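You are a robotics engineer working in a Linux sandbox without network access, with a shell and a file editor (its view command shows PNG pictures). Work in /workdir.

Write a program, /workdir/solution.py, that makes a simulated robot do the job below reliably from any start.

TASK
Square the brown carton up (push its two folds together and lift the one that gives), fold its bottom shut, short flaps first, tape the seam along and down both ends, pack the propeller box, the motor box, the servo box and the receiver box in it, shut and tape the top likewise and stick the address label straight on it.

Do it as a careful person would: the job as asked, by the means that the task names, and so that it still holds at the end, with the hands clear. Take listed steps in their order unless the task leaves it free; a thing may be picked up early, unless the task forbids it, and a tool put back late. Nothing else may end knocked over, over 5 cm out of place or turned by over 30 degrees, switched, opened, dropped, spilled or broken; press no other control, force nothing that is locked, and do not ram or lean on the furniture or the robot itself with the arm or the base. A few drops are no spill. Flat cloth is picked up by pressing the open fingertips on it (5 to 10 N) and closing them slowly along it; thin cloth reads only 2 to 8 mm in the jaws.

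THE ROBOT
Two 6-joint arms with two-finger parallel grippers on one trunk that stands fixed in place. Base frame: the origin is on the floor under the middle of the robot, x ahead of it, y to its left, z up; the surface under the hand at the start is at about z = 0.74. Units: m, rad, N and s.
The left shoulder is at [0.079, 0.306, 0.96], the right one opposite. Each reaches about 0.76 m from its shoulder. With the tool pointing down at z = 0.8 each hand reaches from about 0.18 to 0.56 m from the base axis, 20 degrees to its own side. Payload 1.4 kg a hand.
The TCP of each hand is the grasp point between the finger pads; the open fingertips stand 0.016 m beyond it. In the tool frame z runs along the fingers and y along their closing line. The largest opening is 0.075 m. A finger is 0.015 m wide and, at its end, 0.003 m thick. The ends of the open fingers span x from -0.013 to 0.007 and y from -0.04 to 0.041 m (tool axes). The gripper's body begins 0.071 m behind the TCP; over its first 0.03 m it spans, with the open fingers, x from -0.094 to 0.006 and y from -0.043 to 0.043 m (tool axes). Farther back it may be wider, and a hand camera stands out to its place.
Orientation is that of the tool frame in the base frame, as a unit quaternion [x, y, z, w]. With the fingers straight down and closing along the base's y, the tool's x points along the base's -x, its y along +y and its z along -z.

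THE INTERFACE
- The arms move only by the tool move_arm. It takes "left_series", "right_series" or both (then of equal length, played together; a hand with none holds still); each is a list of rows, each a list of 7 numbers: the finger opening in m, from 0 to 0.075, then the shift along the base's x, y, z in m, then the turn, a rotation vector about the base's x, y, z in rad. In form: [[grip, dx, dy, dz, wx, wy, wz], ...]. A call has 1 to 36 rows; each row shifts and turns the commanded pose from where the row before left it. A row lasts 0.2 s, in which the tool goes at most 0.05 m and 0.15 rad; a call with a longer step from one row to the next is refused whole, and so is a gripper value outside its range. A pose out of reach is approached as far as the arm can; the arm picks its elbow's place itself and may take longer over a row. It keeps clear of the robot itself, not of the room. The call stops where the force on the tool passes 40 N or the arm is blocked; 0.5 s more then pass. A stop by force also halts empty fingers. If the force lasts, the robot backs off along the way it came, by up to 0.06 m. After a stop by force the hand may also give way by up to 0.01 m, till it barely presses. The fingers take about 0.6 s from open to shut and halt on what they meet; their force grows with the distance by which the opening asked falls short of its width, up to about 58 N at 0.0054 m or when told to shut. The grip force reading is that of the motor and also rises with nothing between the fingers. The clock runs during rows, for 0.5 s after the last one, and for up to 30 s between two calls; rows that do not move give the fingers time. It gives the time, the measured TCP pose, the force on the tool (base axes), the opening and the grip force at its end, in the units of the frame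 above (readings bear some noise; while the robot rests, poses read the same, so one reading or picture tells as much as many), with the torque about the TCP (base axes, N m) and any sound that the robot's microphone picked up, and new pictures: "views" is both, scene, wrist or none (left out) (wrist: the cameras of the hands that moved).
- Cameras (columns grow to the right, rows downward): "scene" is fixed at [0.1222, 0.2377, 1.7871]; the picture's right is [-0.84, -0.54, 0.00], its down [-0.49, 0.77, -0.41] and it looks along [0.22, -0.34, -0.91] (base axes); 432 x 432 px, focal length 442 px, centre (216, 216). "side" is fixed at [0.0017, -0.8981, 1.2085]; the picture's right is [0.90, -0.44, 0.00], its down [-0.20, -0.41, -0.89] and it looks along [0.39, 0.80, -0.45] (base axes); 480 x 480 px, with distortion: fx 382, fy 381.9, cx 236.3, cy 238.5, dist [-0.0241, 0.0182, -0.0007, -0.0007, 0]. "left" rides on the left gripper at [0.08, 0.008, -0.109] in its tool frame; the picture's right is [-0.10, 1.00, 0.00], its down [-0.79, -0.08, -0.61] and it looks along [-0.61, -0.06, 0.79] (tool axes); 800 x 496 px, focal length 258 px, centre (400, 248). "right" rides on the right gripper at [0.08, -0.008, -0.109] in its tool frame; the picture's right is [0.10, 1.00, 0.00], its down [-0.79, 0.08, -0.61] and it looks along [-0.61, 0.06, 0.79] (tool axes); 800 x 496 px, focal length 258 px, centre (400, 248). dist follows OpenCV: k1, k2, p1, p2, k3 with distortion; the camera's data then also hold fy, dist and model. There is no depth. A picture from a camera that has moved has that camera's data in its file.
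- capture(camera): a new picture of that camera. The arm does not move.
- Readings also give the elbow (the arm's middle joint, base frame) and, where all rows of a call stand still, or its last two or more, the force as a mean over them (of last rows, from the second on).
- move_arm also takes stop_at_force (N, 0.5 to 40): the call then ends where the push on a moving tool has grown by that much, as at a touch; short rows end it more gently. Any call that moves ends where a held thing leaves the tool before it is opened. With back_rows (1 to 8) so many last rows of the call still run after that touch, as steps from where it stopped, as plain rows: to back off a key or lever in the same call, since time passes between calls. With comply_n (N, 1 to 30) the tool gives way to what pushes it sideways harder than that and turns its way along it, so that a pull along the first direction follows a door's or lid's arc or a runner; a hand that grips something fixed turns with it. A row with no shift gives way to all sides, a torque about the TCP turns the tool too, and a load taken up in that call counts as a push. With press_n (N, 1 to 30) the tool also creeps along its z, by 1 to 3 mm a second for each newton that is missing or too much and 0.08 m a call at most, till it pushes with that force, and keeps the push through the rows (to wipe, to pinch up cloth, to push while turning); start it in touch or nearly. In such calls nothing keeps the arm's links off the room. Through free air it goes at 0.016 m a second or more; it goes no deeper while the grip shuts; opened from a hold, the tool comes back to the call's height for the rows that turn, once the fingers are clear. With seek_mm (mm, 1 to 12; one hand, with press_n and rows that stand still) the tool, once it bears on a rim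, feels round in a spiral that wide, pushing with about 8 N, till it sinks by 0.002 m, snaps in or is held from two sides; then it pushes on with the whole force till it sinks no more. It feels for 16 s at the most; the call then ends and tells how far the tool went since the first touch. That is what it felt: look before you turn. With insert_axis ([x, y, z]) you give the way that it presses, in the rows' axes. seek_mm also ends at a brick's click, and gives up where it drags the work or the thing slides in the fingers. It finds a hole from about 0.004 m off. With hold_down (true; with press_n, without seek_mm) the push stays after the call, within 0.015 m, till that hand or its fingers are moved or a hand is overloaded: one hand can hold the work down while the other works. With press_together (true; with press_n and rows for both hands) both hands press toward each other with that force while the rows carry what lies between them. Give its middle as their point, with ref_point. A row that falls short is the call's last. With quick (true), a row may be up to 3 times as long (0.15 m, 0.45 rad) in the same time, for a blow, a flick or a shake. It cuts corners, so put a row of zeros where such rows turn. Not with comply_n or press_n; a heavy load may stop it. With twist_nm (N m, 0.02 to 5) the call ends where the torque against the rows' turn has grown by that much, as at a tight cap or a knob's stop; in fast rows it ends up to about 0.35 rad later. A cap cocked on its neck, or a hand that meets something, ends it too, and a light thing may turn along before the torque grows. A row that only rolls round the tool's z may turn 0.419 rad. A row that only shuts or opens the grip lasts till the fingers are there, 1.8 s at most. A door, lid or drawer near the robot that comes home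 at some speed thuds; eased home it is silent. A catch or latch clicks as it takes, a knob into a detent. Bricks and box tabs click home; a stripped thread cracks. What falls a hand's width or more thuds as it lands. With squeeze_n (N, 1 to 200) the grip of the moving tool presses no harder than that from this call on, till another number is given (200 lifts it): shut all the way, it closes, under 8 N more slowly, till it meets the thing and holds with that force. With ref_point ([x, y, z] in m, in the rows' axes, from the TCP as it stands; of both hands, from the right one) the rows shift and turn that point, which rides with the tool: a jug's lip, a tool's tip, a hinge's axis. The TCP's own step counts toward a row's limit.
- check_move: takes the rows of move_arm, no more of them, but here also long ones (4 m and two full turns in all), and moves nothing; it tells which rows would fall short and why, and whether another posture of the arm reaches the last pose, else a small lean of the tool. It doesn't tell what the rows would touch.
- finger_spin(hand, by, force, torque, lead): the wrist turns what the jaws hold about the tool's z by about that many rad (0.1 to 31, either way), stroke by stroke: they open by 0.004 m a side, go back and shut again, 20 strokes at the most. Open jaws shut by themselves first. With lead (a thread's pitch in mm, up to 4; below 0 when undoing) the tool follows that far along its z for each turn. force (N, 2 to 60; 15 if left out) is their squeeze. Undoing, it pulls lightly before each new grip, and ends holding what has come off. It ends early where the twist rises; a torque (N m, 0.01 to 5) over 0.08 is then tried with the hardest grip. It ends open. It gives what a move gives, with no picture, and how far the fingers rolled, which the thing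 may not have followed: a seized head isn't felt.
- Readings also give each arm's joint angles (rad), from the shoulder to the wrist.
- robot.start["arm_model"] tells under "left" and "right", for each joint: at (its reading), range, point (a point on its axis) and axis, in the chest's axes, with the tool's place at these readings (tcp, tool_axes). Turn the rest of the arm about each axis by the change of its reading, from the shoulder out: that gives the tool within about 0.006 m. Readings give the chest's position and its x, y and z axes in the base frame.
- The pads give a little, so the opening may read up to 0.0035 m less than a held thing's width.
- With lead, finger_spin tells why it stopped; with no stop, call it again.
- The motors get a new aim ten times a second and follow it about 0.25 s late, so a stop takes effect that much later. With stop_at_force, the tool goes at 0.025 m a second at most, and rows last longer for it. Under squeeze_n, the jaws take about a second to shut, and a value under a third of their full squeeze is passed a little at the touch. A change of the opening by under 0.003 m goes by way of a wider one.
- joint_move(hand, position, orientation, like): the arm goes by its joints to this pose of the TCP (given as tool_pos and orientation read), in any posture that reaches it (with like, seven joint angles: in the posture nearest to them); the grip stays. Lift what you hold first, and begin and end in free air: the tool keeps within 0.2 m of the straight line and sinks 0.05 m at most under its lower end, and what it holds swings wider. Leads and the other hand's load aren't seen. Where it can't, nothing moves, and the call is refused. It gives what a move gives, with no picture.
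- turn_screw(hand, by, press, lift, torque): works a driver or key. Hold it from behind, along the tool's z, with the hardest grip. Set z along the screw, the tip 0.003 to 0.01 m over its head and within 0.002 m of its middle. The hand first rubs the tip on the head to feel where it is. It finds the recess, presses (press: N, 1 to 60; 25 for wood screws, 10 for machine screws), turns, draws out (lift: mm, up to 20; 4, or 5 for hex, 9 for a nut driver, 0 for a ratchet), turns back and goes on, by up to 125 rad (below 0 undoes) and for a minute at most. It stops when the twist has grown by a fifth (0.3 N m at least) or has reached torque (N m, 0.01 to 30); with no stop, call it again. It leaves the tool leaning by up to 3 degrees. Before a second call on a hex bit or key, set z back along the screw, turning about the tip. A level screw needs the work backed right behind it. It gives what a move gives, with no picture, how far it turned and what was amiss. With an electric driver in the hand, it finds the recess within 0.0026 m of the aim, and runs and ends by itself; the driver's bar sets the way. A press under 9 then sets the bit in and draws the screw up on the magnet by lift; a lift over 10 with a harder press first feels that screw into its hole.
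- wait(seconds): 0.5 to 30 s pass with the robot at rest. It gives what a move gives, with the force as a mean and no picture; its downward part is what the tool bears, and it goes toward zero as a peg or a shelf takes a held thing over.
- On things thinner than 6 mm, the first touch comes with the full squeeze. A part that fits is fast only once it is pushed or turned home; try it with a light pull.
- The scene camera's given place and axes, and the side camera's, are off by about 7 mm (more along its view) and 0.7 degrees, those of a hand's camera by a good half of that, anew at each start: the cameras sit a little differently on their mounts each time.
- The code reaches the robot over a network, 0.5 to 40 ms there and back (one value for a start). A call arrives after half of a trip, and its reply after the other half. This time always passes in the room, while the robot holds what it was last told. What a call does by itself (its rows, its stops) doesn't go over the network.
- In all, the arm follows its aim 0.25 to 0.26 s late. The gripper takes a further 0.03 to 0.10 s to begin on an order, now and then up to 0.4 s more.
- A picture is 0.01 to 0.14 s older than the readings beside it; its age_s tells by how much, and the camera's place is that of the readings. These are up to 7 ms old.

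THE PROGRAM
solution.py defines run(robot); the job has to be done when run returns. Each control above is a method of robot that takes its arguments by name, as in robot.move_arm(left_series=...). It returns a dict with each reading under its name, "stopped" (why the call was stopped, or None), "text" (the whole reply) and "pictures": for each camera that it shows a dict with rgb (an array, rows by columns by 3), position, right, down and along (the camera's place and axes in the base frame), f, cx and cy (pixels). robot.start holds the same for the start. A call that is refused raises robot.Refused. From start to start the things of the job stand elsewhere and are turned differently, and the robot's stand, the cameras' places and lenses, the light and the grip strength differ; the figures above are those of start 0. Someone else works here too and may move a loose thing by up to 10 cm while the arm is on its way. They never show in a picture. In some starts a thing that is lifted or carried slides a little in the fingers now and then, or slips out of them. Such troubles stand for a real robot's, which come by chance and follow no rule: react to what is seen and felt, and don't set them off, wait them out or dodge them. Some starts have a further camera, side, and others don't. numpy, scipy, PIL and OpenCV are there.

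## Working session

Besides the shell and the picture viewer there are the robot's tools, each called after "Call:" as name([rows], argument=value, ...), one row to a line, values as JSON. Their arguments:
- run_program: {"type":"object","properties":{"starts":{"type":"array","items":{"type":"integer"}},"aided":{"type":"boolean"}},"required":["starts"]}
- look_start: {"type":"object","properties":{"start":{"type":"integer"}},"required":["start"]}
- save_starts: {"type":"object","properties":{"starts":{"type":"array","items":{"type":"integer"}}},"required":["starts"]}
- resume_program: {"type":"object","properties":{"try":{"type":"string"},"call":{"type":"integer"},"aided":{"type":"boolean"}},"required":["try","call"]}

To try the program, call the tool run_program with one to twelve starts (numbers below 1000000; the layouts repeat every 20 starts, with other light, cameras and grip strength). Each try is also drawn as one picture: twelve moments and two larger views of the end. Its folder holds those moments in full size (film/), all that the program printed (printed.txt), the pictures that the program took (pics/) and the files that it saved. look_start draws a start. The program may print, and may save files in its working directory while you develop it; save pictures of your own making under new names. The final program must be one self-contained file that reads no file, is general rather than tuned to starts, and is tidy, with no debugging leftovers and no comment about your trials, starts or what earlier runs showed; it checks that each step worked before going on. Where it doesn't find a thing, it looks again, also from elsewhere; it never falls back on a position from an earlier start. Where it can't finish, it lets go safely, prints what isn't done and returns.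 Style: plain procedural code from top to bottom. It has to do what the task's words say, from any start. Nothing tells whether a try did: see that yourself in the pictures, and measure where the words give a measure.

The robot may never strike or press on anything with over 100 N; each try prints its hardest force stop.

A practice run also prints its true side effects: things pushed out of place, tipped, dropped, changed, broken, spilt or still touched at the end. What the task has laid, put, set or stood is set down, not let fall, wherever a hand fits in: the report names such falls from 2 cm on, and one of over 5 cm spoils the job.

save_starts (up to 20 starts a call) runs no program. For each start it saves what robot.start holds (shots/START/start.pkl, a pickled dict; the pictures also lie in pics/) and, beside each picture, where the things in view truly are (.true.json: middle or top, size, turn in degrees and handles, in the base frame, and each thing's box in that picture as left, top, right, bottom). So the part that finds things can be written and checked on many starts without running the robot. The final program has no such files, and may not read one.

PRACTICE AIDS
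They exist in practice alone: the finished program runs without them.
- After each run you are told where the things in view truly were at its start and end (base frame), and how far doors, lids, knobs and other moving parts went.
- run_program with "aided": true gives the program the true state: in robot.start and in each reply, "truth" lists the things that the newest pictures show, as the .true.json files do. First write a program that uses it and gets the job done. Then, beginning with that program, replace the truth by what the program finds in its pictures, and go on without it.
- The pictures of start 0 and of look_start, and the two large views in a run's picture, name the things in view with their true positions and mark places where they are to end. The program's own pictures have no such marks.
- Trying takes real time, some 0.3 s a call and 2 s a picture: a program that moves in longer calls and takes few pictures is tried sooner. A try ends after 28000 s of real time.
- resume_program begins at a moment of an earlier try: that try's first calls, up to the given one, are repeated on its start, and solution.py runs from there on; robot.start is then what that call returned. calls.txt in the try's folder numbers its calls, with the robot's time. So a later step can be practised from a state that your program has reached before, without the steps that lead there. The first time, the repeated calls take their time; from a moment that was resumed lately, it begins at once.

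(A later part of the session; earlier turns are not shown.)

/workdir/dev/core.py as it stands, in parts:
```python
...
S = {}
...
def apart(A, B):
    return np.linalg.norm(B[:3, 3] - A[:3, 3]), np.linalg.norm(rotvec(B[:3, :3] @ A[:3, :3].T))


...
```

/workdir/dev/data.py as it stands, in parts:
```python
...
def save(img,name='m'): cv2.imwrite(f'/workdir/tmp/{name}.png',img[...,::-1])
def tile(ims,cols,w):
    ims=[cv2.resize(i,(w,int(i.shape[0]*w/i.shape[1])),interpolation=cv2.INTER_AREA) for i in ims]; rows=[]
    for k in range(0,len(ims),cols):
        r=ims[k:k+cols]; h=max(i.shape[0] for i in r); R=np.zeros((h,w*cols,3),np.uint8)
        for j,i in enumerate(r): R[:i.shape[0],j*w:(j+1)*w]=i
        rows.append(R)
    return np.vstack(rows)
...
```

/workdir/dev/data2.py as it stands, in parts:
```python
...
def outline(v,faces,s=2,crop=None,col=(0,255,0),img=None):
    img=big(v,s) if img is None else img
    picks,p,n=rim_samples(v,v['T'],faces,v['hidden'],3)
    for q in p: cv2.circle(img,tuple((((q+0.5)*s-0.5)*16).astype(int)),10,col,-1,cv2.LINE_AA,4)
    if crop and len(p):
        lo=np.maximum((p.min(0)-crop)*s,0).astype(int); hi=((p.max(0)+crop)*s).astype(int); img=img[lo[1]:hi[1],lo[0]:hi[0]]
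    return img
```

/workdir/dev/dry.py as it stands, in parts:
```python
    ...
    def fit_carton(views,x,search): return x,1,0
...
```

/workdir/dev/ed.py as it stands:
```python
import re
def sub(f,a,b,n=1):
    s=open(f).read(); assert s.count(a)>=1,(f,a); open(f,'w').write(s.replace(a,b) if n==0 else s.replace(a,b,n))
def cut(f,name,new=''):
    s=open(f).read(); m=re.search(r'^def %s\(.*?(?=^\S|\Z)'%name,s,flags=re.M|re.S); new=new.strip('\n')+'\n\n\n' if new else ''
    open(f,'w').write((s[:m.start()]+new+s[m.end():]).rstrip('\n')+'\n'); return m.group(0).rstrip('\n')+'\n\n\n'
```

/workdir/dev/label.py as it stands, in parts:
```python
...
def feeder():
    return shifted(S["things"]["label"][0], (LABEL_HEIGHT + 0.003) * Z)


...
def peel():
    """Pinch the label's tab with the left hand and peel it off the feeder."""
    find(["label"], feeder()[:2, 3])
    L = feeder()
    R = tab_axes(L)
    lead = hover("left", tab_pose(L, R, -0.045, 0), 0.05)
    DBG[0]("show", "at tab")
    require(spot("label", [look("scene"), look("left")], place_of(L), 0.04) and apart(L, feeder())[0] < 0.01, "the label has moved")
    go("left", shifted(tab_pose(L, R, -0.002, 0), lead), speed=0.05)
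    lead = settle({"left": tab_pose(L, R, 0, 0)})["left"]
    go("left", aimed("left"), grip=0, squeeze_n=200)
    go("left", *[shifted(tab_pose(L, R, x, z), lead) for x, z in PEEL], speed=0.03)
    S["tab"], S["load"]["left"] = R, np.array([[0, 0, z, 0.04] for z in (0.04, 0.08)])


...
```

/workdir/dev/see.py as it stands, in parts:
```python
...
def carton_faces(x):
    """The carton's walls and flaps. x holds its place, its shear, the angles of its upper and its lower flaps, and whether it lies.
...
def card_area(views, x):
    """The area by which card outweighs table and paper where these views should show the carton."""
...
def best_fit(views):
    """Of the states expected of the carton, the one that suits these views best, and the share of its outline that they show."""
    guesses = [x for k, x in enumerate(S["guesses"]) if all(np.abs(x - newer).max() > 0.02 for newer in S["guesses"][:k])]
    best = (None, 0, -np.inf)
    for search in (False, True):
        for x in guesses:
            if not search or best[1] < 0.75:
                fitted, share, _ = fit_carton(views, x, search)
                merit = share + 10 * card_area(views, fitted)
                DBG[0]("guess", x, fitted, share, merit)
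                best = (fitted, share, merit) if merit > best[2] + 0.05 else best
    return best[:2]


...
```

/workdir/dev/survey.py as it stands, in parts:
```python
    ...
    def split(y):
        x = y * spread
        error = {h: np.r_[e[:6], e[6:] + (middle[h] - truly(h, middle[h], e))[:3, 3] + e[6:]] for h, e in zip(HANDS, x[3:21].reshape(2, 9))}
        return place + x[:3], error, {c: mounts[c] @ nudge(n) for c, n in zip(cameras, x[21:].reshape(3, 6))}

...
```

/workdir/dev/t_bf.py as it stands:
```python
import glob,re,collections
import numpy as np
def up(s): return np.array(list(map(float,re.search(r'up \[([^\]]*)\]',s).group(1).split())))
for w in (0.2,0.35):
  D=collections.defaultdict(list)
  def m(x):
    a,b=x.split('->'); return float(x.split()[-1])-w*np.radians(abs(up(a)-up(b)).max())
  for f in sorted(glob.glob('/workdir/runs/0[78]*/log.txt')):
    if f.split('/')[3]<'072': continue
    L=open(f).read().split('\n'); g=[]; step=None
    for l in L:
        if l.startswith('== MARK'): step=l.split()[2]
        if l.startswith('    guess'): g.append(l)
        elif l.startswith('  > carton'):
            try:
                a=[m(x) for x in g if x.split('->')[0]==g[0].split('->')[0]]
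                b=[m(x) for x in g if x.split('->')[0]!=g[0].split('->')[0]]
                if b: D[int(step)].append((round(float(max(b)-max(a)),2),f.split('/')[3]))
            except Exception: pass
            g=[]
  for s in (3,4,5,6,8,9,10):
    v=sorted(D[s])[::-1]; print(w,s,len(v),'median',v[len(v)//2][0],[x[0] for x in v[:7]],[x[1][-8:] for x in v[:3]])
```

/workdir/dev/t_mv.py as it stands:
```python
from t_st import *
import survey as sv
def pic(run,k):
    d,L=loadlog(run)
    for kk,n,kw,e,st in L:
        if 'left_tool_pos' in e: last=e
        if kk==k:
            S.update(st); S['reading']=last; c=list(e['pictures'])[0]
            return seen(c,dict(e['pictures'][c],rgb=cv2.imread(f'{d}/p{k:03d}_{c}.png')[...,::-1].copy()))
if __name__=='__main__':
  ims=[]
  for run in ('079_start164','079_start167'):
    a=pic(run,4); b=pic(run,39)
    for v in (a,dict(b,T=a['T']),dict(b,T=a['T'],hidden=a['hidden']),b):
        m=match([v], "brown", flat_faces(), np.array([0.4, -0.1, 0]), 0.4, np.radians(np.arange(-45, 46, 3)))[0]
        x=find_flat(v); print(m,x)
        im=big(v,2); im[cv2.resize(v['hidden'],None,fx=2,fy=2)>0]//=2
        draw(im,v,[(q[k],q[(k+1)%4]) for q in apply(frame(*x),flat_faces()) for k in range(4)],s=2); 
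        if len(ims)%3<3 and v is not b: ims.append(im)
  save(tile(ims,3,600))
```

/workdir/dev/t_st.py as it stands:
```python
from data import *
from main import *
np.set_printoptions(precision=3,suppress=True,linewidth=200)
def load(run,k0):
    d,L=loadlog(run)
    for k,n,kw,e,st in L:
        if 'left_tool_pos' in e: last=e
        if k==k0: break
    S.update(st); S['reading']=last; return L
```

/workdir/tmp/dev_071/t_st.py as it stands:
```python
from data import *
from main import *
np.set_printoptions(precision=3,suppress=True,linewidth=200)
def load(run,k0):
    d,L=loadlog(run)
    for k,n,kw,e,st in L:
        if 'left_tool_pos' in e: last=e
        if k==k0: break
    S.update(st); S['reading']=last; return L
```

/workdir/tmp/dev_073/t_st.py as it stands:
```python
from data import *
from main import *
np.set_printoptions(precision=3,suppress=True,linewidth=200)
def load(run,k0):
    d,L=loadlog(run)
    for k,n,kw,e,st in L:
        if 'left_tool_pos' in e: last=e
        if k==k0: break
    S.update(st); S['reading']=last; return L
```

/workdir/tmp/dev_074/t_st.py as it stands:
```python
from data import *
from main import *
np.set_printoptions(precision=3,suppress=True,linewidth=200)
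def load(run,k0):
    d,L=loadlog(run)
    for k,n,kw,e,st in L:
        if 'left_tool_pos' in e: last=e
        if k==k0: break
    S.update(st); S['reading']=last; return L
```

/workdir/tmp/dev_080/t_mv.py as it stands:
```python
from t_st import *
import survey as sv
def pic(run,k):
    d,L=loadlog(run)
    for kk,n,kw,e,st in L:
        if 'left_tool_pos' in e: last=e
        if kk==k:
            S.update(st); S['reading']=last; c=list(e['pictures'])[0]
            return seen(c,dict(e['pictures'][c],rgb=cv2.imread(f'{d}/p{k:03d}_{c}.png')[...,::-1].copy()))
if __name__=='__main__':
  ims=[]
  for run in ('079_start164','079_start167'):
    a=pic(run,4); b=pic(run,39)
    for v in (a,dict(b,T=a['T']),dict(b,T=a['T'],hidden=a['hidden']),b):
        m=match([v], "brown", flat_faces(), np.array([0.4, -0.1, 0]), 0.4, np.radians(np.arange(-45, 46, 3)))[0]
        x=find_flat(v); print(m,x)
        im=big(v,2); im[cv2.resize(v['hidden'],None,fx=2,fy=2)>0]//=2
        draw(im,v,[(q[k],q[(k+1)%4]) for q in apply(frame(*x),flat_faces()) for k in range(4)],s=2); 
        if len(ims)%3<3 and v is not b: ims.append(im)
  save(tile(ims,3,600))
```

```bash
cd /workdir/dev; cat fit.py | sed -n 1,186p; awk '/== MARK/{s=$3} s==8&&/pic|> carton/{print}' ../runs/080_start182/log.txt | head -8 | cut -c1-100
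```

```text
from body import *

LONG, WIDE, HIGH, BOARD, FLAP = 0.24, 0.17, 0.101, 0.0035, 0.085
CELL = 0.005
# Each colour's hue and its leeway in degrees, its least saturation, and the mix of red, green and blue that sets it off.
COLOURS = {"red": (6, 22, 0.35, (1, -1, 0)), "yellow": (80, 12, 0.6, (0, 1, -1)), "green": (140, 22, 0.2, (-1.5, 1.5, 0)),
           "blue": (238, 20, 0.2, (-1.5, 0, 1.5))}


def ramp(x, a, b):
    return np.clip((x - a) / (b - a), 0, 1).astype(np.float32)


def table_grey(view):
    """The table's colour in this picture."""
    spots = np.array([[x, y, TABLE] for x in np.arange(0.22, 0.62, 0.01) for y in np.arange(-0.5, 0.2, 0.01)])
    px = project(view, spots[(spots - view["T"][:3, 3]) @ view["T"][:3, 2] > 0.03])
    c = sample(view["smooth"], px[((px > 0) & (px < np.array(view["rgb"].shape[1::-1]) - 1)).all(1)]) + 1
    c = c[(c[:, 1] > 0.8 * np.median(c[:, 1])) & (np.abs(np.log(c[:, 0] * c[:, 2] / c[:, 1] ** 2)) < 0.2) & (np.log(c[:, 0] / c[:, 2]) > -0.1)]
    warm = np.log(c[:, 0] / c[:, 2])
    return np.median(c[warm < np.percentile(warm, 10) + 0.15], 0)


def tint(view, colour):
    """Two layers: how far each pixel differs from the table toward this colour, and how like the colour it is."""
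    if colour not in view:
        lin = (view["smooth"] / view["grey"]).astype(np.float32)
        u, w = np.moveaxis(-np.diff(np.log(lin + 0.03)), -1, 0)
        strength, light = np.hypot(u, w), lin[..., 1]
        if colour == "brown":
            level = lin[..., 0] - lin[..., 2]
            like = ramp(u, 0.08, 0.16) * ramp(w, 0.08, 0.18) * ramp(w - u, -0.25, -0.1) * ramp(w - 2 * u, 0.45, 0.25) * ramp(level, 0.06, 0.11)
        elif colour == "redness":
            level, like = u, (u + 3) / 4
        elif colour == "white":
            level, like = light - 0.6, ramp(light, 1.05, 1.3) * ramp(strength, 0.2, 0.12)
        elif colour == "table":
            level, like = light, ramp(light, 0.55, 0.7) * ramp(light, 1.4, 1.25) * ramp(strength, 0.11, 0.07)
        else:
            hue, leeway, least, mix = COLOURS[colour]
            level = lin @ np.float32(mix)
            like = ramp(np.abs((np.degrees(np.arctan2(w, u)) - hue + 180) % 360 - 180), 1.5 * leeway, leeway) * ramp(strength, 0.8 * least, 1.2 * least)
        view[colour] = np.dstack([level, like])
    return view[colour]


def rim_samples(view, T, faces, hidden, step=7):
    """Points on the outline of these quadrilaterals as seen from T: face, corner, and part of the way to the next."""
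    scale = 3
    px = project(view, faces, T)
    front = (((faces - T[:3, 3]) @ T[:3, 2]) > 0.01).all(1)
    h, w = hidden.shape
    cover = np.zeros((h * scale, w * scale), np.uint8)
    for face, quad, whole in zip(faces, px, front):
        if not whole:
            fine = np.linspace(face, np.roll(face, -1, 0), 30).reshape(-1, 3)
            quad = project(view, fine[(fine - T[:3, 3]) @ T[:3, 2] > 0.01], T)
        if len(quad) > 2:
            cv2.fillConvexPoly(cover, cv2.convexHull(((quad + 0.5) * scale).astype(np.int32)), 1)
    picks = []
    for i, face in enumerate(faces):
        for k in range(4):
            n = int(np.clip(np.linalg.norm(px[i, k] - px[i, (k + 1) % 4]) / step, 2, 60))
            picks += [(i, k, t) for t in (np.arange(n) + 0.5) / n]
    picks = np.array(picks)
    i, k = picks[:, 0].astype(int), picks[:, 1].astype(int)
    P = rim_points(faces, picks)
    p = project(view, P, T)
    along = project(view, P + 1e-3 * (faces[i, (k + 1) % 4] - faces[i, k]), T) - p
    normal = along[:, ::-1] * [1, -1] / (np.linalg.norm(along, axis=1, keepdims=True) + 1e-12)
    inward = project(view, P + 1e-2 * (faces[i].mean(1) - P), T) - p
    normal *= np.where((normal * inward).sum(1) > 0, -1, 1)[:, None]
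    ok = ((P - T[:3, 3]) @ T[:3, 2] > 0.02) & ((p > 3) & (p < [w - 4, h - 4])).all(1)
    ok &= sample(cover, (p + 1.5 * normal + 0.5) * scale) == 0
    ok &= sample(cover, (p - 2 * normal + 0.5) * scale) == 1
    ok &= sample(hidden, p) == 0
    return picks[ok], p[ok], normal[ok]


def rim_points(faces, picks):
    i, k, t = picks[:, 0].astype(int), picks[:, 1].astype(int), picks[:, 2:]
    return faces[i, k] * (1 - t) + faces[i, (k + 1) % 4] * t


def find_rim(image, hidden, p, normal, reach):
    """Where, along each normal, the thing ends. image holds a colour contrast and how like the thing each pixel is."""
    d = np.arange(-reach - 3, reach + 3.01, 0.5)
    px = p[:, None] + d[:, None] * normal[:, None]
    level, like = np.moveaxis(sample(image, px), -1, 0)
    blind = (sample(hidden, px) > 0) | ((px < 1) | (px > np.array(hidden.shape[::-1]) - 2)).any(-1)
    n = len(d) - 12
    inside = sum(level[:, j:j + n] for j in (1, 2, 3, 4)) / 4
    outside = sum(level[:, j:j + n] for j in (8, 9, 10, 11)) / 4
    score = (inside - outside) / (np.abs(inside) + 0.1) * like[:, 2:2 + n] * ~(blind[:, :n] | blind[:, 12:])
    best = (score * np.exp(-0.5 * (d[6:-6] / reach) ** 2)).argmax(1)
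    rows = np.arange(len(p))[:, None]
    near = best[:, None] + np.arange(2, 11)
    slope = np.maximum(level[rows, near - 1] - level[rows, near + 1], 0) ** 2 + 1e-9
    return (slope * d[near]).sum(1) / slope.sum(1), ramp(score[rows[:, 0], best], 0.2, 0.45)


def fit_outline(scene, x, spread, views, reaches, colour):
    """Fit x so that the faces of scene(x) = (faces, camera poses) have the outline that the views show.

    Returns x, its covariance, and for each view the rim points expected and those found where expected."""
    start, x, spread = np.array(x, float), np.array(x, float), np.array(spread, float)
    for reach in reaches:
        faces, cameras = scene(x)
        found = []
        for view, T in zip(views, cameras):
            picks, p, normal = rim_samples(view, T, faces, view["hidden"])
            shift, weight = find_rim(tint(view, colour), view["hidden"], p, normal, reach) if len(p) else (np.zeros(0),) * 2
            found.append((picks, p + shift[:, None] * normal, normal, weight))

        def misses(x):
            faces, cameras = scene(x)
            return [((project(v, rim_points(faces, f[0]), T) - f[1]) * f[2]).sum(1) for v, T, f in zip(views, cameras, found)]

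        weight = np.concatenate([f[3] for f in found])
        now = np.concatenate(misses(x))
        J = np.column_stack([(np.concatenate(misses(x + 1e-3 * e)) - now) / 1e-3 for e in np.diag(spread)])
        step = np.zeros(len(x))
        for scale in (reach / 2, reach / 3, reach / 4, reach / 4):
            w = weight / (1 + ((now + J @ step) / scale) ** 2) ** 2 / max(1, reach / 4) ** 2
            H = J.T @ (w[:, None] * J) + np.eye(len(x))
            step = -np.linalg.solve(H, J.T @ (w * now) + (x - start) / spread)
        x = x + step * spread
    tally = np.array([(len(m), ((np.abs(m) < 1.5) & (f[3] > 0.3)).sum()) for m, f in zip(misses(x), found)])
    return x, np.linalg.inv(H) * np.outer(spread, spread), tally


def table_map(view, colour, cells):
    """How like this colour the picture is at these places, from -1 to 1, and 0 where it does not show them."""
    px = project(view, cells)
    known = ((cells - view["T"][:3, 3]) @ view["T"][:3, 2] > 0.03) & ((px > 1) & (px < np.array(view["rgb"].shape[1::-1]) - 2)).all(-1)
    return (2 * sample(tint(view, colour)[..., 1], px) - 1) * (known & (sample(view["hidden"], px) == 0))


def level_grid(middle, span, height):
    x, y = np.meshgrid(*[c + np.arange(-span, span, CELL) for c in middle[:2]], indexing="ij")
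    return np.dstack([x, y, np.full(x.shape, height)])


def match(views, colour, faces, near, span, yaws):
    """The place (x, y, yaw), within span of near, where the outline of these faces best covers the colour, and how well."""
    size = np.linalg.norm(faces[..., :2], axis=-1).max()
    half, band = int(size / CELL) + 14, min(0.025, 0.4 * size) / CELL
    cells = level_grid(near, span + half * CELL, TABLE + faces[..., 2].max())
    votes = [table_map(view, colour, cells) for view in views]
    allowed = (np.linalg.norm(cells[..., :2] - near[:2], axis=-1) < span) & (np.abs(cells[..., :2] - (0.42, -0.1)) < (0.36, 0.68)).all(-1)
    best = (-np.inf,)
    for yaw in yaws:
        points, score, shown = apply(frame(*near[:2], yaw), faces), 0, 0
        for view, vote in zip(views, votes):
            eye, cover = view["T"][:3, 3], np.zeros((2 * half + 1,) * 2, np.uint8)
            shadow = eye + (points - eye) * (cells[0, 0, 2] - eye[2]) / (points[..., 2:] - eye[2])
            for quad in (shadow[..., 1::-1] - near[1::-1]) / CELL + half:
                cv2.fillConvexPoly(cover, cv2.convexHull((16 * quad).astype(np.int32)), 1, shift=4)
            inside, outside = (cv2.distanceTransform(m, cv2.DIST_L2, 3) for m in (cover, 1 - cover))
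            kernel, ring = np.where(inside > band, 0.3, cover), (outside > 0) & (outside <= band)
            kernel = (kernel / kernel.sum() - ring / ring.sum()).astype(np.float32) / 2
            score = score + cv2.filter2D(vote, -1, kernel, borderType=cv2.BORDER_CONSTANT)
            shown = shown + cv2.filter2D(np.abs(vote), -1, np.abs(kernel), borderType=cv2.BORDER_CONSTANT)
        score = np.where(allowed, score / np.maximum(shown, 1) ** 0.5, -1)
        k = np.unravel_index(score.argmax(), score.shape)
        if score[k] > best[0]:
            best = (score[k], np.array([*cells[k][:2], yaw]))
    return best[::-1]


def fit_shape(views, colour, shape, x, spread):
    """Fit x so that the faces shape(x) have the outline that the views show, each camera being a little off.

    Returns x, the share of the outline in view that is found there, and how far x may be off."""
    n = len(x)
    slack = [[0.002] * 3 + [0.005] * 3 if view["camera"] in HANDS else [0.001] * 3 + [0.0005] * 3 for view in views]

    def scene(y):
        return shape(y[:n]), [view["T"] @ nudge(d) for view, d in zip(views, y[n:].reshape(-1, 6))]

    y, C, tally = fit_outline(scene, np.r_[x, np.zeros(6 * len(views))], np.r_[spread, np.ravel(slack)], views, (12, 8, 6, 4, 3, 2, 2), colour)
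    return y[:n], tally[:, 1].sum() / (tally[:, 0].sum() + 2), np.sqrt(np.diag(C))[:n]


def nudge(x):
    return pose(x[:3], turn(x[3:6]))
#567 pic scene check_unmoved
#573 pic left see_carton
#574 pic right see_carton
#577 pic scene see_carton
  > carton 0.394 -0.122 yaw 26.2 sh 3 up [ 0  0 18 35] lo [90 90 90 90]  share 0.79 | TRUE mid 0.390
#578 pic scene <module>
#579 pic side <module>
#592 pic left see_carton
```

```bash
cd /workdir/dev; cat > t_sf.py <<'E'
from t_mv import *
V=[pic('080_start182',k) for k in (573,574,577)]; V=[V[2],V[0],V[1]]
ims=[]
for x in S['guesses'][:2]:
    f,share,_=fit_carton(V,x,False); print(np.degrees(f[4:8]),share,card_area(V,f))
    ims+=[outline(v,carton_faces(f),crop=25) for v in V]
save(tile(ims,3,420))
E
python3 t_sf.py
```

```text
[-0.17   0.462 60.    80.   ] 0.7142857142857143 0.1744570641896236Traceback (most recent call last):
  File "/workdir/dev/t_sf.py", line 6, in <module>
    ims+=[outline(v,carton_faces(f),crop=25) for v in V]
          ^^^^^^^
NameError: name 'outline' is not defined
```

View /workdir/tmp/m.png

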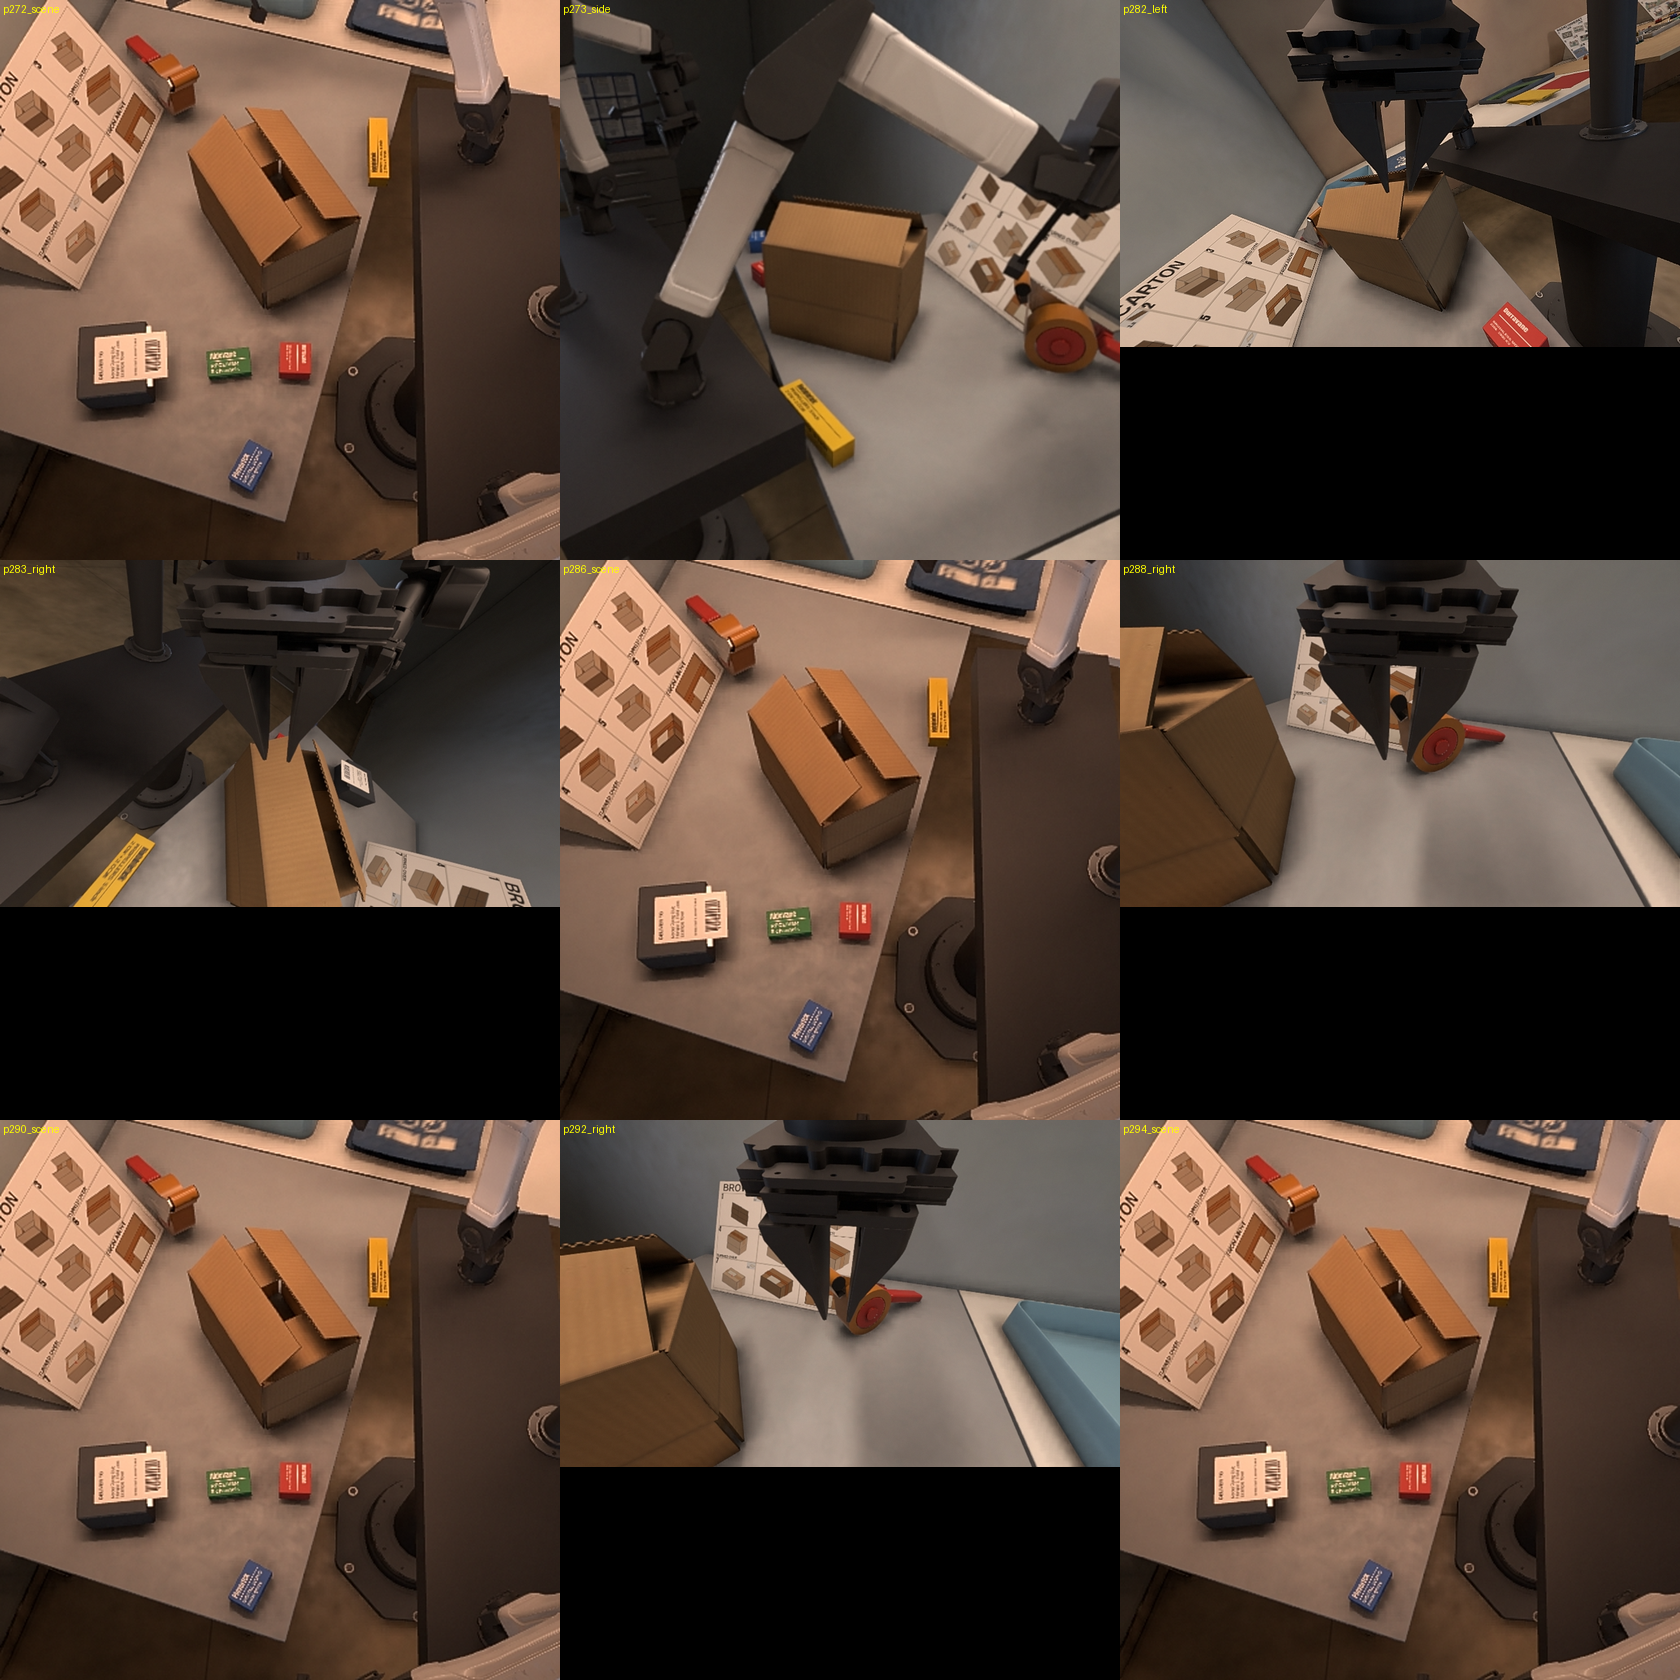

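```bash
cd /workdir/dev; sed -i '1a from data2 import outline' t_sf.py; python3 t_sf.py
```

```text
[-0.17   0.462 60.    80.   ] 0.7142857142857143 0.1744570641896236
[ 0.19  -0.808 18.049  2.277] 0.7277777777777777 0.1650687915746406
```

View /workdir/tmp/m.png

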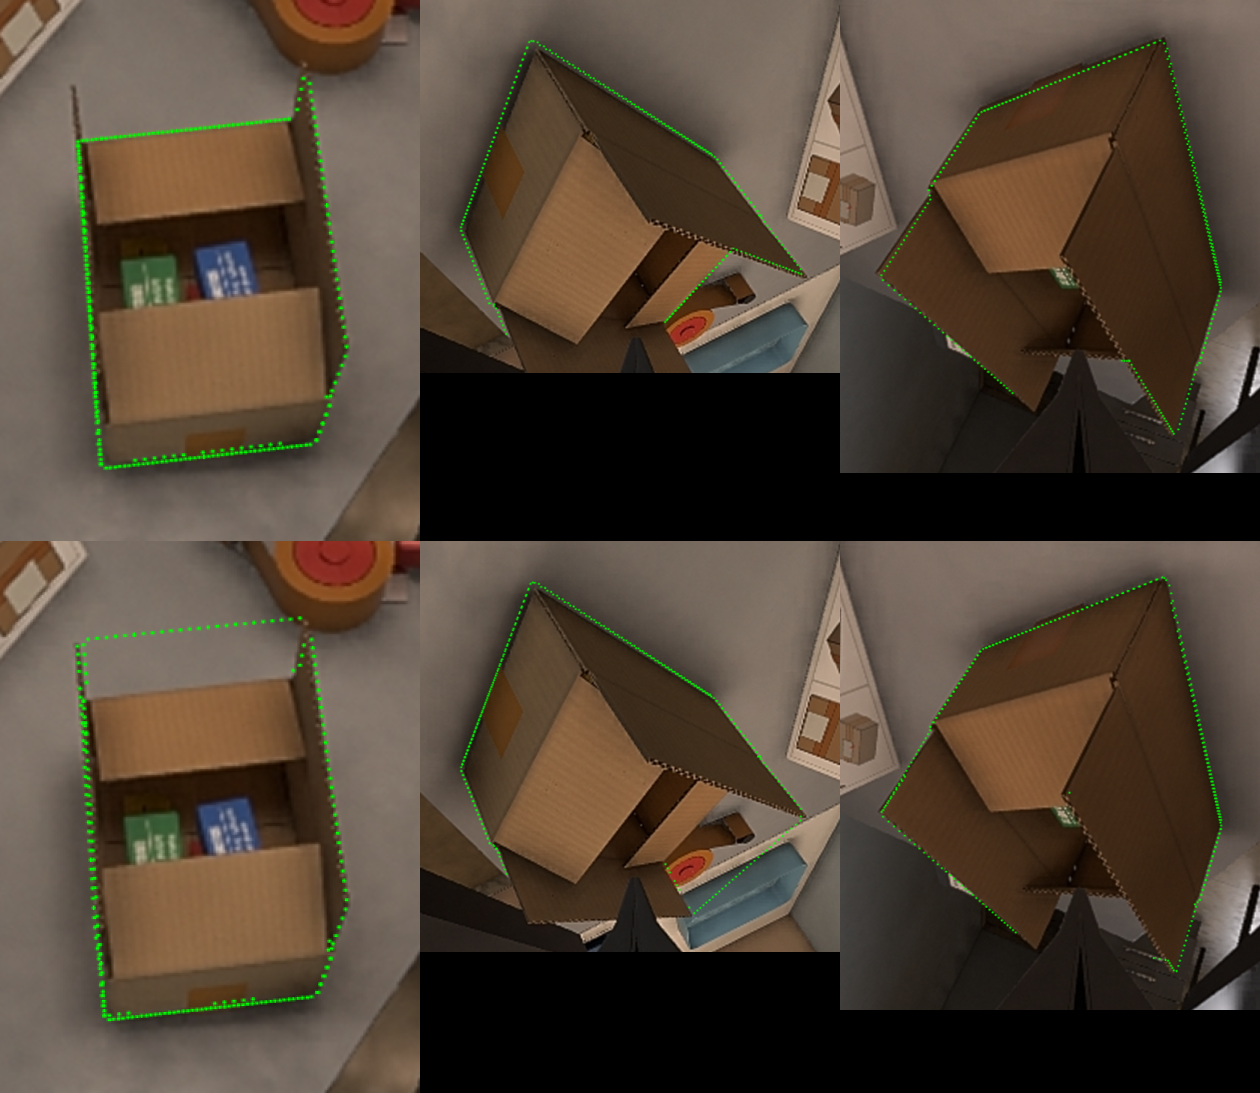

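```bash
cd /workdir/dev; python3 - <<'E'
s=open('t_bf.py').read()
s=s.replace("for w in (0.2,0.35):","for w,A in ((0.3,1.5),(0.3,2)):").replace("return float(x.split()[-1])-w","sh,me=map(float,x.split()[-2:]); return sh+A*(me-sh)-w").replace("<'072'","<'074'").replace("(3,4,5","(1,2,3,4,5").replace("print(w,s","print(A,s").replace("v[:3]","v[:2]")
open('t_bf.py','w').write(s)
E
python3 t_bf.py
```

```text
1.5 1 85 median -0.74 [0.04, 0.01, 0.0, 0.0, 0.0, 0.0, 0.0] ['start198', 'start160']
1.5 2 115 median -1.67 [0.01, 0.01, 0.01, 0.0, 0.0, 0.0, 0.0] ['start182', 'start124']
1.5 3 57 median -0.56 [-0.31, -0.31, -0.33, -0.38, -0.39, -0.39, -0.42] ['start171', 'start115']
1.5 4 57 median -0.87 [-0.37, -0.38, -0.47, -0.47, -0.48, -0.52, -0.52] ['start115', 'start102']
1.5 5 60 median -0.22 [0.29, -0.07, -0.13, -0.15, -0.15, -0.15, -0.15] ['start195', 'start131']
1.5 6 114 median -0.82 [-0.05, -0.06, -0.08, -0.1, -0.12, -0.13, -0.15] ['start176', 'start194']
1.5 8 59 median -0.37 [0.11, 0.05, -0.09, -0.1, -0.11, -0.14, -0.15] ['start182', 'start182']
1.5 9 56 median -0.21 [-0.09, -0.12, -0.12, -0.12, -0.13, -0.14, -0.15] ['start183', 'start179']
1.5 10 55 median -0.17 [-0.04, -0.04, -0.08, -0.08, -0.09, -0.09, -0.09] ['start183', 'start141']
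2 1 85 median -0.88 [0.05, 0.02, 0.01, 0.0, 0.0, 0.0, 0.0] ['start198', 'start160']
2 2 115 median -2.02 [0.02, 0.01, 0.01, 0.01, 0.01, 0.01, 0.0] ['start124', 'start182']
2 3 57 median -0.67 [-0.35, -0.37, -0.38, -0.43, -0.46, -0.47, -0.5] ['start115', 'start171']
2 4 57 median -1.05 [-0.41, -0.44, -0.53, -0.55, -0.56, -0.59, -0.61] ['start115', 'start102']
2 5 60 median -0.24 [0.31, -0.1, -0.15, -0.16, -0.17, -0.17, -0.17] ['start195', 'start131']
2 6 114 median -0.9 [-0.07, -0.09, -0.1, -0.1, -0.15, -0.15, -0.17] ['start176', 'start194']
2 8 59 median -0.46 [0.12, 0.06, -0.08, -0.11, -0.12, -0.16, -0.17] ['start182', 'start182']
2 9 56 median -0.23 [-0.1, -0.13, -0.13, -0.14, -0.14, -0.16, -0.17] ['start183', 'start116']
2 10 55 median -0.18 [-0.05, -0.05, -0.09, -0.09, -0.1, -0.1, -0.1] ['start183', 'start141']
```

```bash
cd /workdir/dev; python3 - <<'E'
from ed import *
sub('see.py',"merit = share + 10 * card_area(views, fitted)","merit = share + 15 * card_area(views, fitted) - 0.3 * np.abs(fitted - x)[4:8].max()")
sub('see.py',"merit > best[2] + 0.05","merit > best[2] + 0.08")
sub('label.py',"apart(L, feeder())[0] < 0.01,","apart(L, feeder())[0] < 0.022,")
E
python3 build.py dev - 0; rm -rf ../tmp/dev_081; mkdir ../tmp/dev_081; cp *.py ../tmp/dev_081; df -h /workdir | tail -1
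```

```text
2464 lines
/dev/vda        252G  9.0G   73G  11% /
```

Call:
run_program(starts=[200,201,202,203,204,205,206,207,208,209,210,211], aided=true)

```text
start 200: the program ran to its end; ended at 1274 s after 810 calls; force stops 0; side effects: none; picture: runs/081_start200/film.png
truly, at the start (base frame, m): brown carton middle [0.351, -0.188, 0.742], turned -103.0 degrees; propeller box middle [0.527, -0.315, 0.757], turned -105.0 degrees; brown carton inside top [0.307, -0.179, 0.828], turned -103.0 degrees; motor box middle [0.255, -0.001, 0.76], turned -68.0 degrees; servo box middle [0.357, 0.136, 0.758], turned -91.0 degrees; receiver box middle [0.425, 0.016, 0.753], turned 159.0 degrees; address label middle [0.531, 0.043, 0.815], turned -103.0 degrees; brown carton back wall middle [0.314, -0.354, 0.752], turned to 178.0 degrees (shut 90.0, open 0.0); brown carton left wall middle [0.359, -0.154, 0.749], turned to 2.0 degrees (shut 90.0, open 0.0); brown carton front top flap middle [0.443, -0.209, 0.742], turned to 0.0 degrees (shut 90.0, open 0.0); brown carton back top flap middle [0.405, -0.375, 0.752], turned to 0.0 degrees (shut 90.0, open 0.0); brown carton left top flap middle [0.446, -0.174, 0.749], turned to 0.0 degrees (shut 90.0, open 0.0); brown carton right wall middle [0.306, -0.389, 0.745], turned to 2.0 degrees (shut 90.0, open 0.0); brown carton front bottom flap middle [0.259, -0.168, 0.742], turned to 0.0 degrees (shut 90.0, open 0.0); brown carton back bottom flap middle [0.222, -0.334, 0.752], turned to 0.0 degrees (shut 90.0, open 0.0); brown carton left bottom flap middle [0.271, -0.134, 0.749], turned to 0.0 degrees (shut 90.0, open 0.0)
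truly, at the end (base frame, m): brown carton middle [0.468, -0.129, 0.792], turned -65.0 degrees; address label middle [0.426, -0.144, 0.845], turned -155.0 degrees; red tape gun middle [0.31, -0.668, 0.769], turned 0.0 degrees; brown carton right top flap middle [0.423, -0.239, 0.839], turned to 90.0 degrees (shut 90.0, open 0.0); brown carton right wall middle [0.442, -0.278, 0.792], turned to 88.5 degrees (shut 90.0, open 0.0); brown carton back top flap middle [0.352, -0.189, 0.843], turned to 89.8 degrees (shut 90.0, open 0.0); brown carton back wall middle [0.313, -0.207, 0.792], turned to 91.5 degrees (shut 90.0, open 0.0); brown carton front top flap middle [0.429, -0.147, 0.843], turned to 90.3 degrees (shut 90.0, open 0.0); brown carton left top flap middle [0.358, -0.096, 0.839], turned to 90.0 degrees (shut 90.0, open 0.0)
truly, parts that move: brown carton back wall turns from 90 (shut) to 0 (open) degrees: 178 at the start, 45 to 178 on the way, 91.5 at the end; brown carton left wall turns from 90 (shut) to 0 (open) degrees: 2 at the start, 2 to 135 on the way, 88.5 at the end; brown carton front top flap turns from 90 (shut) to 0 (open) degrees: 0 at the start, -1.5 to 90.3 on the way, 90.3 at the end; brown carton back top flap turns from 90 (shut) to 0 (open) degrees: 0 at the start, -0.3 to 90.2 on the way, 89.8 at the end; brown carton left top flap turns from 90 (shut) to 0 (open) degrees: 0 at the start, 0 to 91.6 on the way, 90 at the end; brown carton right wall turns from 90 (shut) to 0 (open) degrees: 2 at the start, 2 to 135 on the way, 88.5 at the end; brown carton front bottom flap turns from 90 (shut) to 0 (open) degrees: 0 at the start, -1.5 to 90.3 on the way, 90 at the end; brown carton back bottom flap turns from 90 (shut) to 0 (open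) degrees: 0 at the start, -1.5 to 90.4 on the way, 90 at the end
end: call 810 t 1274.1 wall 2043 mid 0.391 -0.168 0.052 yaw -65 tilt 90 BT=90 FT=90 LT=90 LW=88 RT=90

start 201: the program ran to its end; ended at 1225 s after 773 calls; force stops 0; side effects: none; picture: runs/081_start201/film.png
truly, at the start (base frame, m): brown carton middle [0.351, 0.012, 0.742], turned -103.0 degrees; propeller box middle [0.527, -0.115, 0.757], turned -105.0 degrees; brown carton inside top [0.307, 0.021, 0.828], turned -103.0 degrees; motor box middle [0.291, 0.357, 0.76], turned -96.0 degrees; servo box middle [0.386, 0.182, 0.758], turned -29.0 degrees; receiver box middle [0.397, 0.271, 0.753], turned -80.0 degrees; address label middle [0.531, 0.243, 0.815], turned -103.0 degrees; red tape gun middle [0.29, -0.411, 0.769], turned -3.0 degrees; brown carton left bottom flap middle [0.271, 0.066, 0.749], turned to 0.0 degrees (shut 90.0, open 0.0); brown carton left wall middle [0.359, 0.046, 0.749], turned to 2.0 degrees (shut 90.0, open 0.0); brown carton front bottom flap middle [0.259, 0.032, 0.742], turned to 0.0 degrees (shut 90.0, open 0.0); label feeder middle [0.557, 0.237, 0.777], turned -103.0 degrees; brown carton right wall middle [0.306, -0.189, 0.745], turned to 2.0 degrees (shut 90.0, open 0.0); brown carton right top flap middle [0.394, -0.208, 0.745], turned to -0.0 degrees (shut 90.0, open 0.0); brown carton left top flap middle [0.446, 0.026, 0.749], turned to 0.0 degrees (shut 90.0, open 0.0); brown carton back wall middle [0.314, -0.154, 0.752], turned to 178.0 degrees (shut 90.0, open 0.0)
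truly, at the end (base frame, m): brown carton middle [0.464, -0.106, 0.792], turned -65.0 degrees; address label middle [0.427, -0.13, 0.845], turned -154.0 degrees; red tape gun middle [0.44, -0.466, 0.769], turned 29.0 degrees; brown carton right top flap middle [0.419, -0.218, 0.839], turned to 89.9 degrees (shut 90.0, open 0.0); brown carton right wall middle [0.438, -0.256, 0.792], turned to 87.9 degrees (shut 90.0, open 0.0); washing basket middle [0.394, -0.752, 0.775], turned 167.0 degrees; brown carton back wall middle [0.309, -0.185, 0.792], turned to 92.1 degrees (shut 90.0, open 0.0); brown carton back top flap middle [0.348, -0.167, 0.843], turned to 89.9 degrees (shut 90.0, open 0.0); folded t-shirt middle [0.013, -0.727, 0.769], turned 169.0 degrees; label feeder middle [0.557, 0.237, 0.777], turned -103.0 degrees; folded t-shirt middle [0.022, -0.732, 0.749], turned 166.0 degrees; brown carton front top flap middle [0.425, -0.125, 0.843], turned to 90.2 degrees (shut 90.0, open 0.0)
truly, parts that move: brown carton left bottom flap turns from 90 (shut) to 0 (open) degrees: 0 at the start, -20.3 to 152.9 on the way, 89.7 at the end; brown carton left wall turns from 90 (shut) to 0 (open) degrees: 2 at the start, 2 to 135 on the way, 87.9 at the end; brown carton front bottom flap turns from 90 (shut) to 0 (open) degrees: 0 at the start, -1.5 to 90.4 on the way, 90 at the end; brown carton right wall turns from 90 (shut) to 0 (open) degrees: 2 at the start, 2 to 135 on the way, 87.9 at the end; brown carton right top flap turns from 90 (shut) to 0 (open) degrees: -0 at the start, -0 to 125.6 on the way, 89.9 at the end; brown carton left top flap turns from 90 (shut) to 0 (open) degrees: 0 at the start, 0 to 94.3 on the way, 89.9 at the end; brown carton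 back wall turns from 90 (shut) to 0 (open) degrees: 178 at the start, 45 to 178 on the way, 92.1 at the end; brown carton right bottom flap turns from 90 (shut) to 0 (open) degrees: -0 at the start, -1.1 to 145.3 on the way, 89.7 at the end
end: call 773 t 1224.9 wall 2008 mid 0.387 -0.145 0.052 yaw -65 tilt 90 BT=90 FT=90 LT=90 LW=88 RT=90

start 202: the program ran to its end; ended at 1221 s after 762 calls; force stops 0; side effects: none; picture: runs/081_start202/film.png
truly, at the start (base frame, m): brown carton middle [0.401, -0.038, 0.742], turned -103.0 degrees; propeller box middle [0.577, -0.165, 0.757], turned -105.0 degrees; brown carton inside top [0.357, -0.029, 0.828], turned -103.0 degrees; motor box middle [0.305, 0.18, 0.76], turned 82.0 degrees; servo box middle [0.456, 0.267, 0.758], turned -66.0 degrees; receiver box middle [0.465, 0.155, 0.753], turned 115.0 degrees; address label middle [0.581, 0.193, 0.815], turned -103.0 degrees; brown carton front bottom flap middle [0.309, -0.018, 0.742], turned to 0.0 degrees (shut 90.0, open 0.0); brown carton back bottom flap middle [0.272, -0.184, 0.752], turned to 0.0 degrees (shut 90.0, open 0.0); brown carton left bottom flap middle [0.321, 0.016, 0.749], turned to 0.0 degrees (shut 90.0, open 0.0); brown carton back wall middle [0.364, -0.204, 0.752], turned to 178.0 degrees (shut 90.0, open 0.0); brown carton left wall middle [0.409, -0.004, 0.749], turned to 2.0 degrees (shut 90.0, open 0.0); brown carton right bottom flap middle [0.268, -0.219, 0.745], turned to -0.0 degrees (shut 90.0, open 0.0); brown carton right wall middle [0.356, -0.239, 0.745], turned to 2.0 degrees (shut 90.0, open 0.0); brown carton front top flap middle [0.493, -0.059, 0.742], turned to 0.0 degrees (shut 90.0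, open 0.0); brown carton back top flap middle [0.455, -0.225, 0.752], turned to 0.0 degrees (shut 90.0, open 0.0)
truly, at the end (base frame, m): brown carton middle [0.466, -0.094, 0.792], turned -64.0 degrees; address label middle [0.427, -0.117, 0.845], turned -154.0 degrees; red tape gun middle [0.535, -0.506, 0.769], turned 90.0 degrees; brown carton right top flap middle [0.422, -0.206, 0.839], turned to 90.0 degrees (shut 90.0, open 0.0); brown carton right wall middle [0.442, -0.244, 0.792], turned to 87.8 degrees (shut 90.0, open 0.0); brown carton back wall middle [0.312, -0.175, 0.792], turned to 92.2 degrees (shut 90.0, open 0.0); brown carton back top flap middle [0.351, -0.156, 0.843], turned to 90.0 degrees (shut 90.0, open 0.0); folded t-shirt middle [0.063, -0.777, 0.769], turned 169.0 degrees; folded t-shirt middle [0.072, -0.782, 0.749], turned 166.0 degrees; washing basket middle [0.444, -0.802, 0.775], turned 167.0 degrees; brown carton front top flap middle [0.427, -0.113, 0.843], turned to 90.3 degrees (shut 90.0, open 0.0)
truly, parts that move: brown carton front bottom flap turns from 90 (shut) to 0 (open) degrees: 0 at the start, -1.4 to 90.3 on the way, 90 at the end; brown carton back bottom flap turns from 90 (shut) to 0 (open) degrees: 0 at the start, -0.1 to 90.3 on the way, 90 at the end; brown carton left bottom flap turns from 90 (shut) to 0 (open) degrees: 0 at the start, -21.9 to 151.2 on the way, 89.7 at the end; brown carton back wall turns from 90 (shut) to 0 (open) degrees: 178 at the start, 45 to 178 on the way, 92.2 at the end; brown carton left wall turns from 90 (shut) to 0 (open) degrees: 2 at the start, 2 to 135 on the way, 87.8 at the end; brown carton right bottom flap turns from 90 (shut) to 0 (open) degrees: -0 at the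 start, -1.2 to 148.5 on the way, 89.8 at the end; brown carton right wall turns from 90 (shut) to 0 (open) degrees: 2 at the start, 2 to 135 on the way, 87.8 at the end; brown carton front top flap turns from 90 (shut) to 0 (open) degrees: 0 at the start, -2.1 to 90.3 on the way, 90.3 at the end
call 687 trouble: stopped in row 1 (right hand): the held thing left the tool; the commanded pose is now the @ travel<hover<put
end: call 762 t 1220.6 wall 1977 mid 0.389 -0.135 0.052 yaw -64 tilt 90 BB=90 BT=90 FT=90 LT=90 LW=88 RT=90

start 203: the program ran to its end; ended at 1267 s after 784 calls; force stops 0; side effects: none; picture: runs/081_start203/film.png
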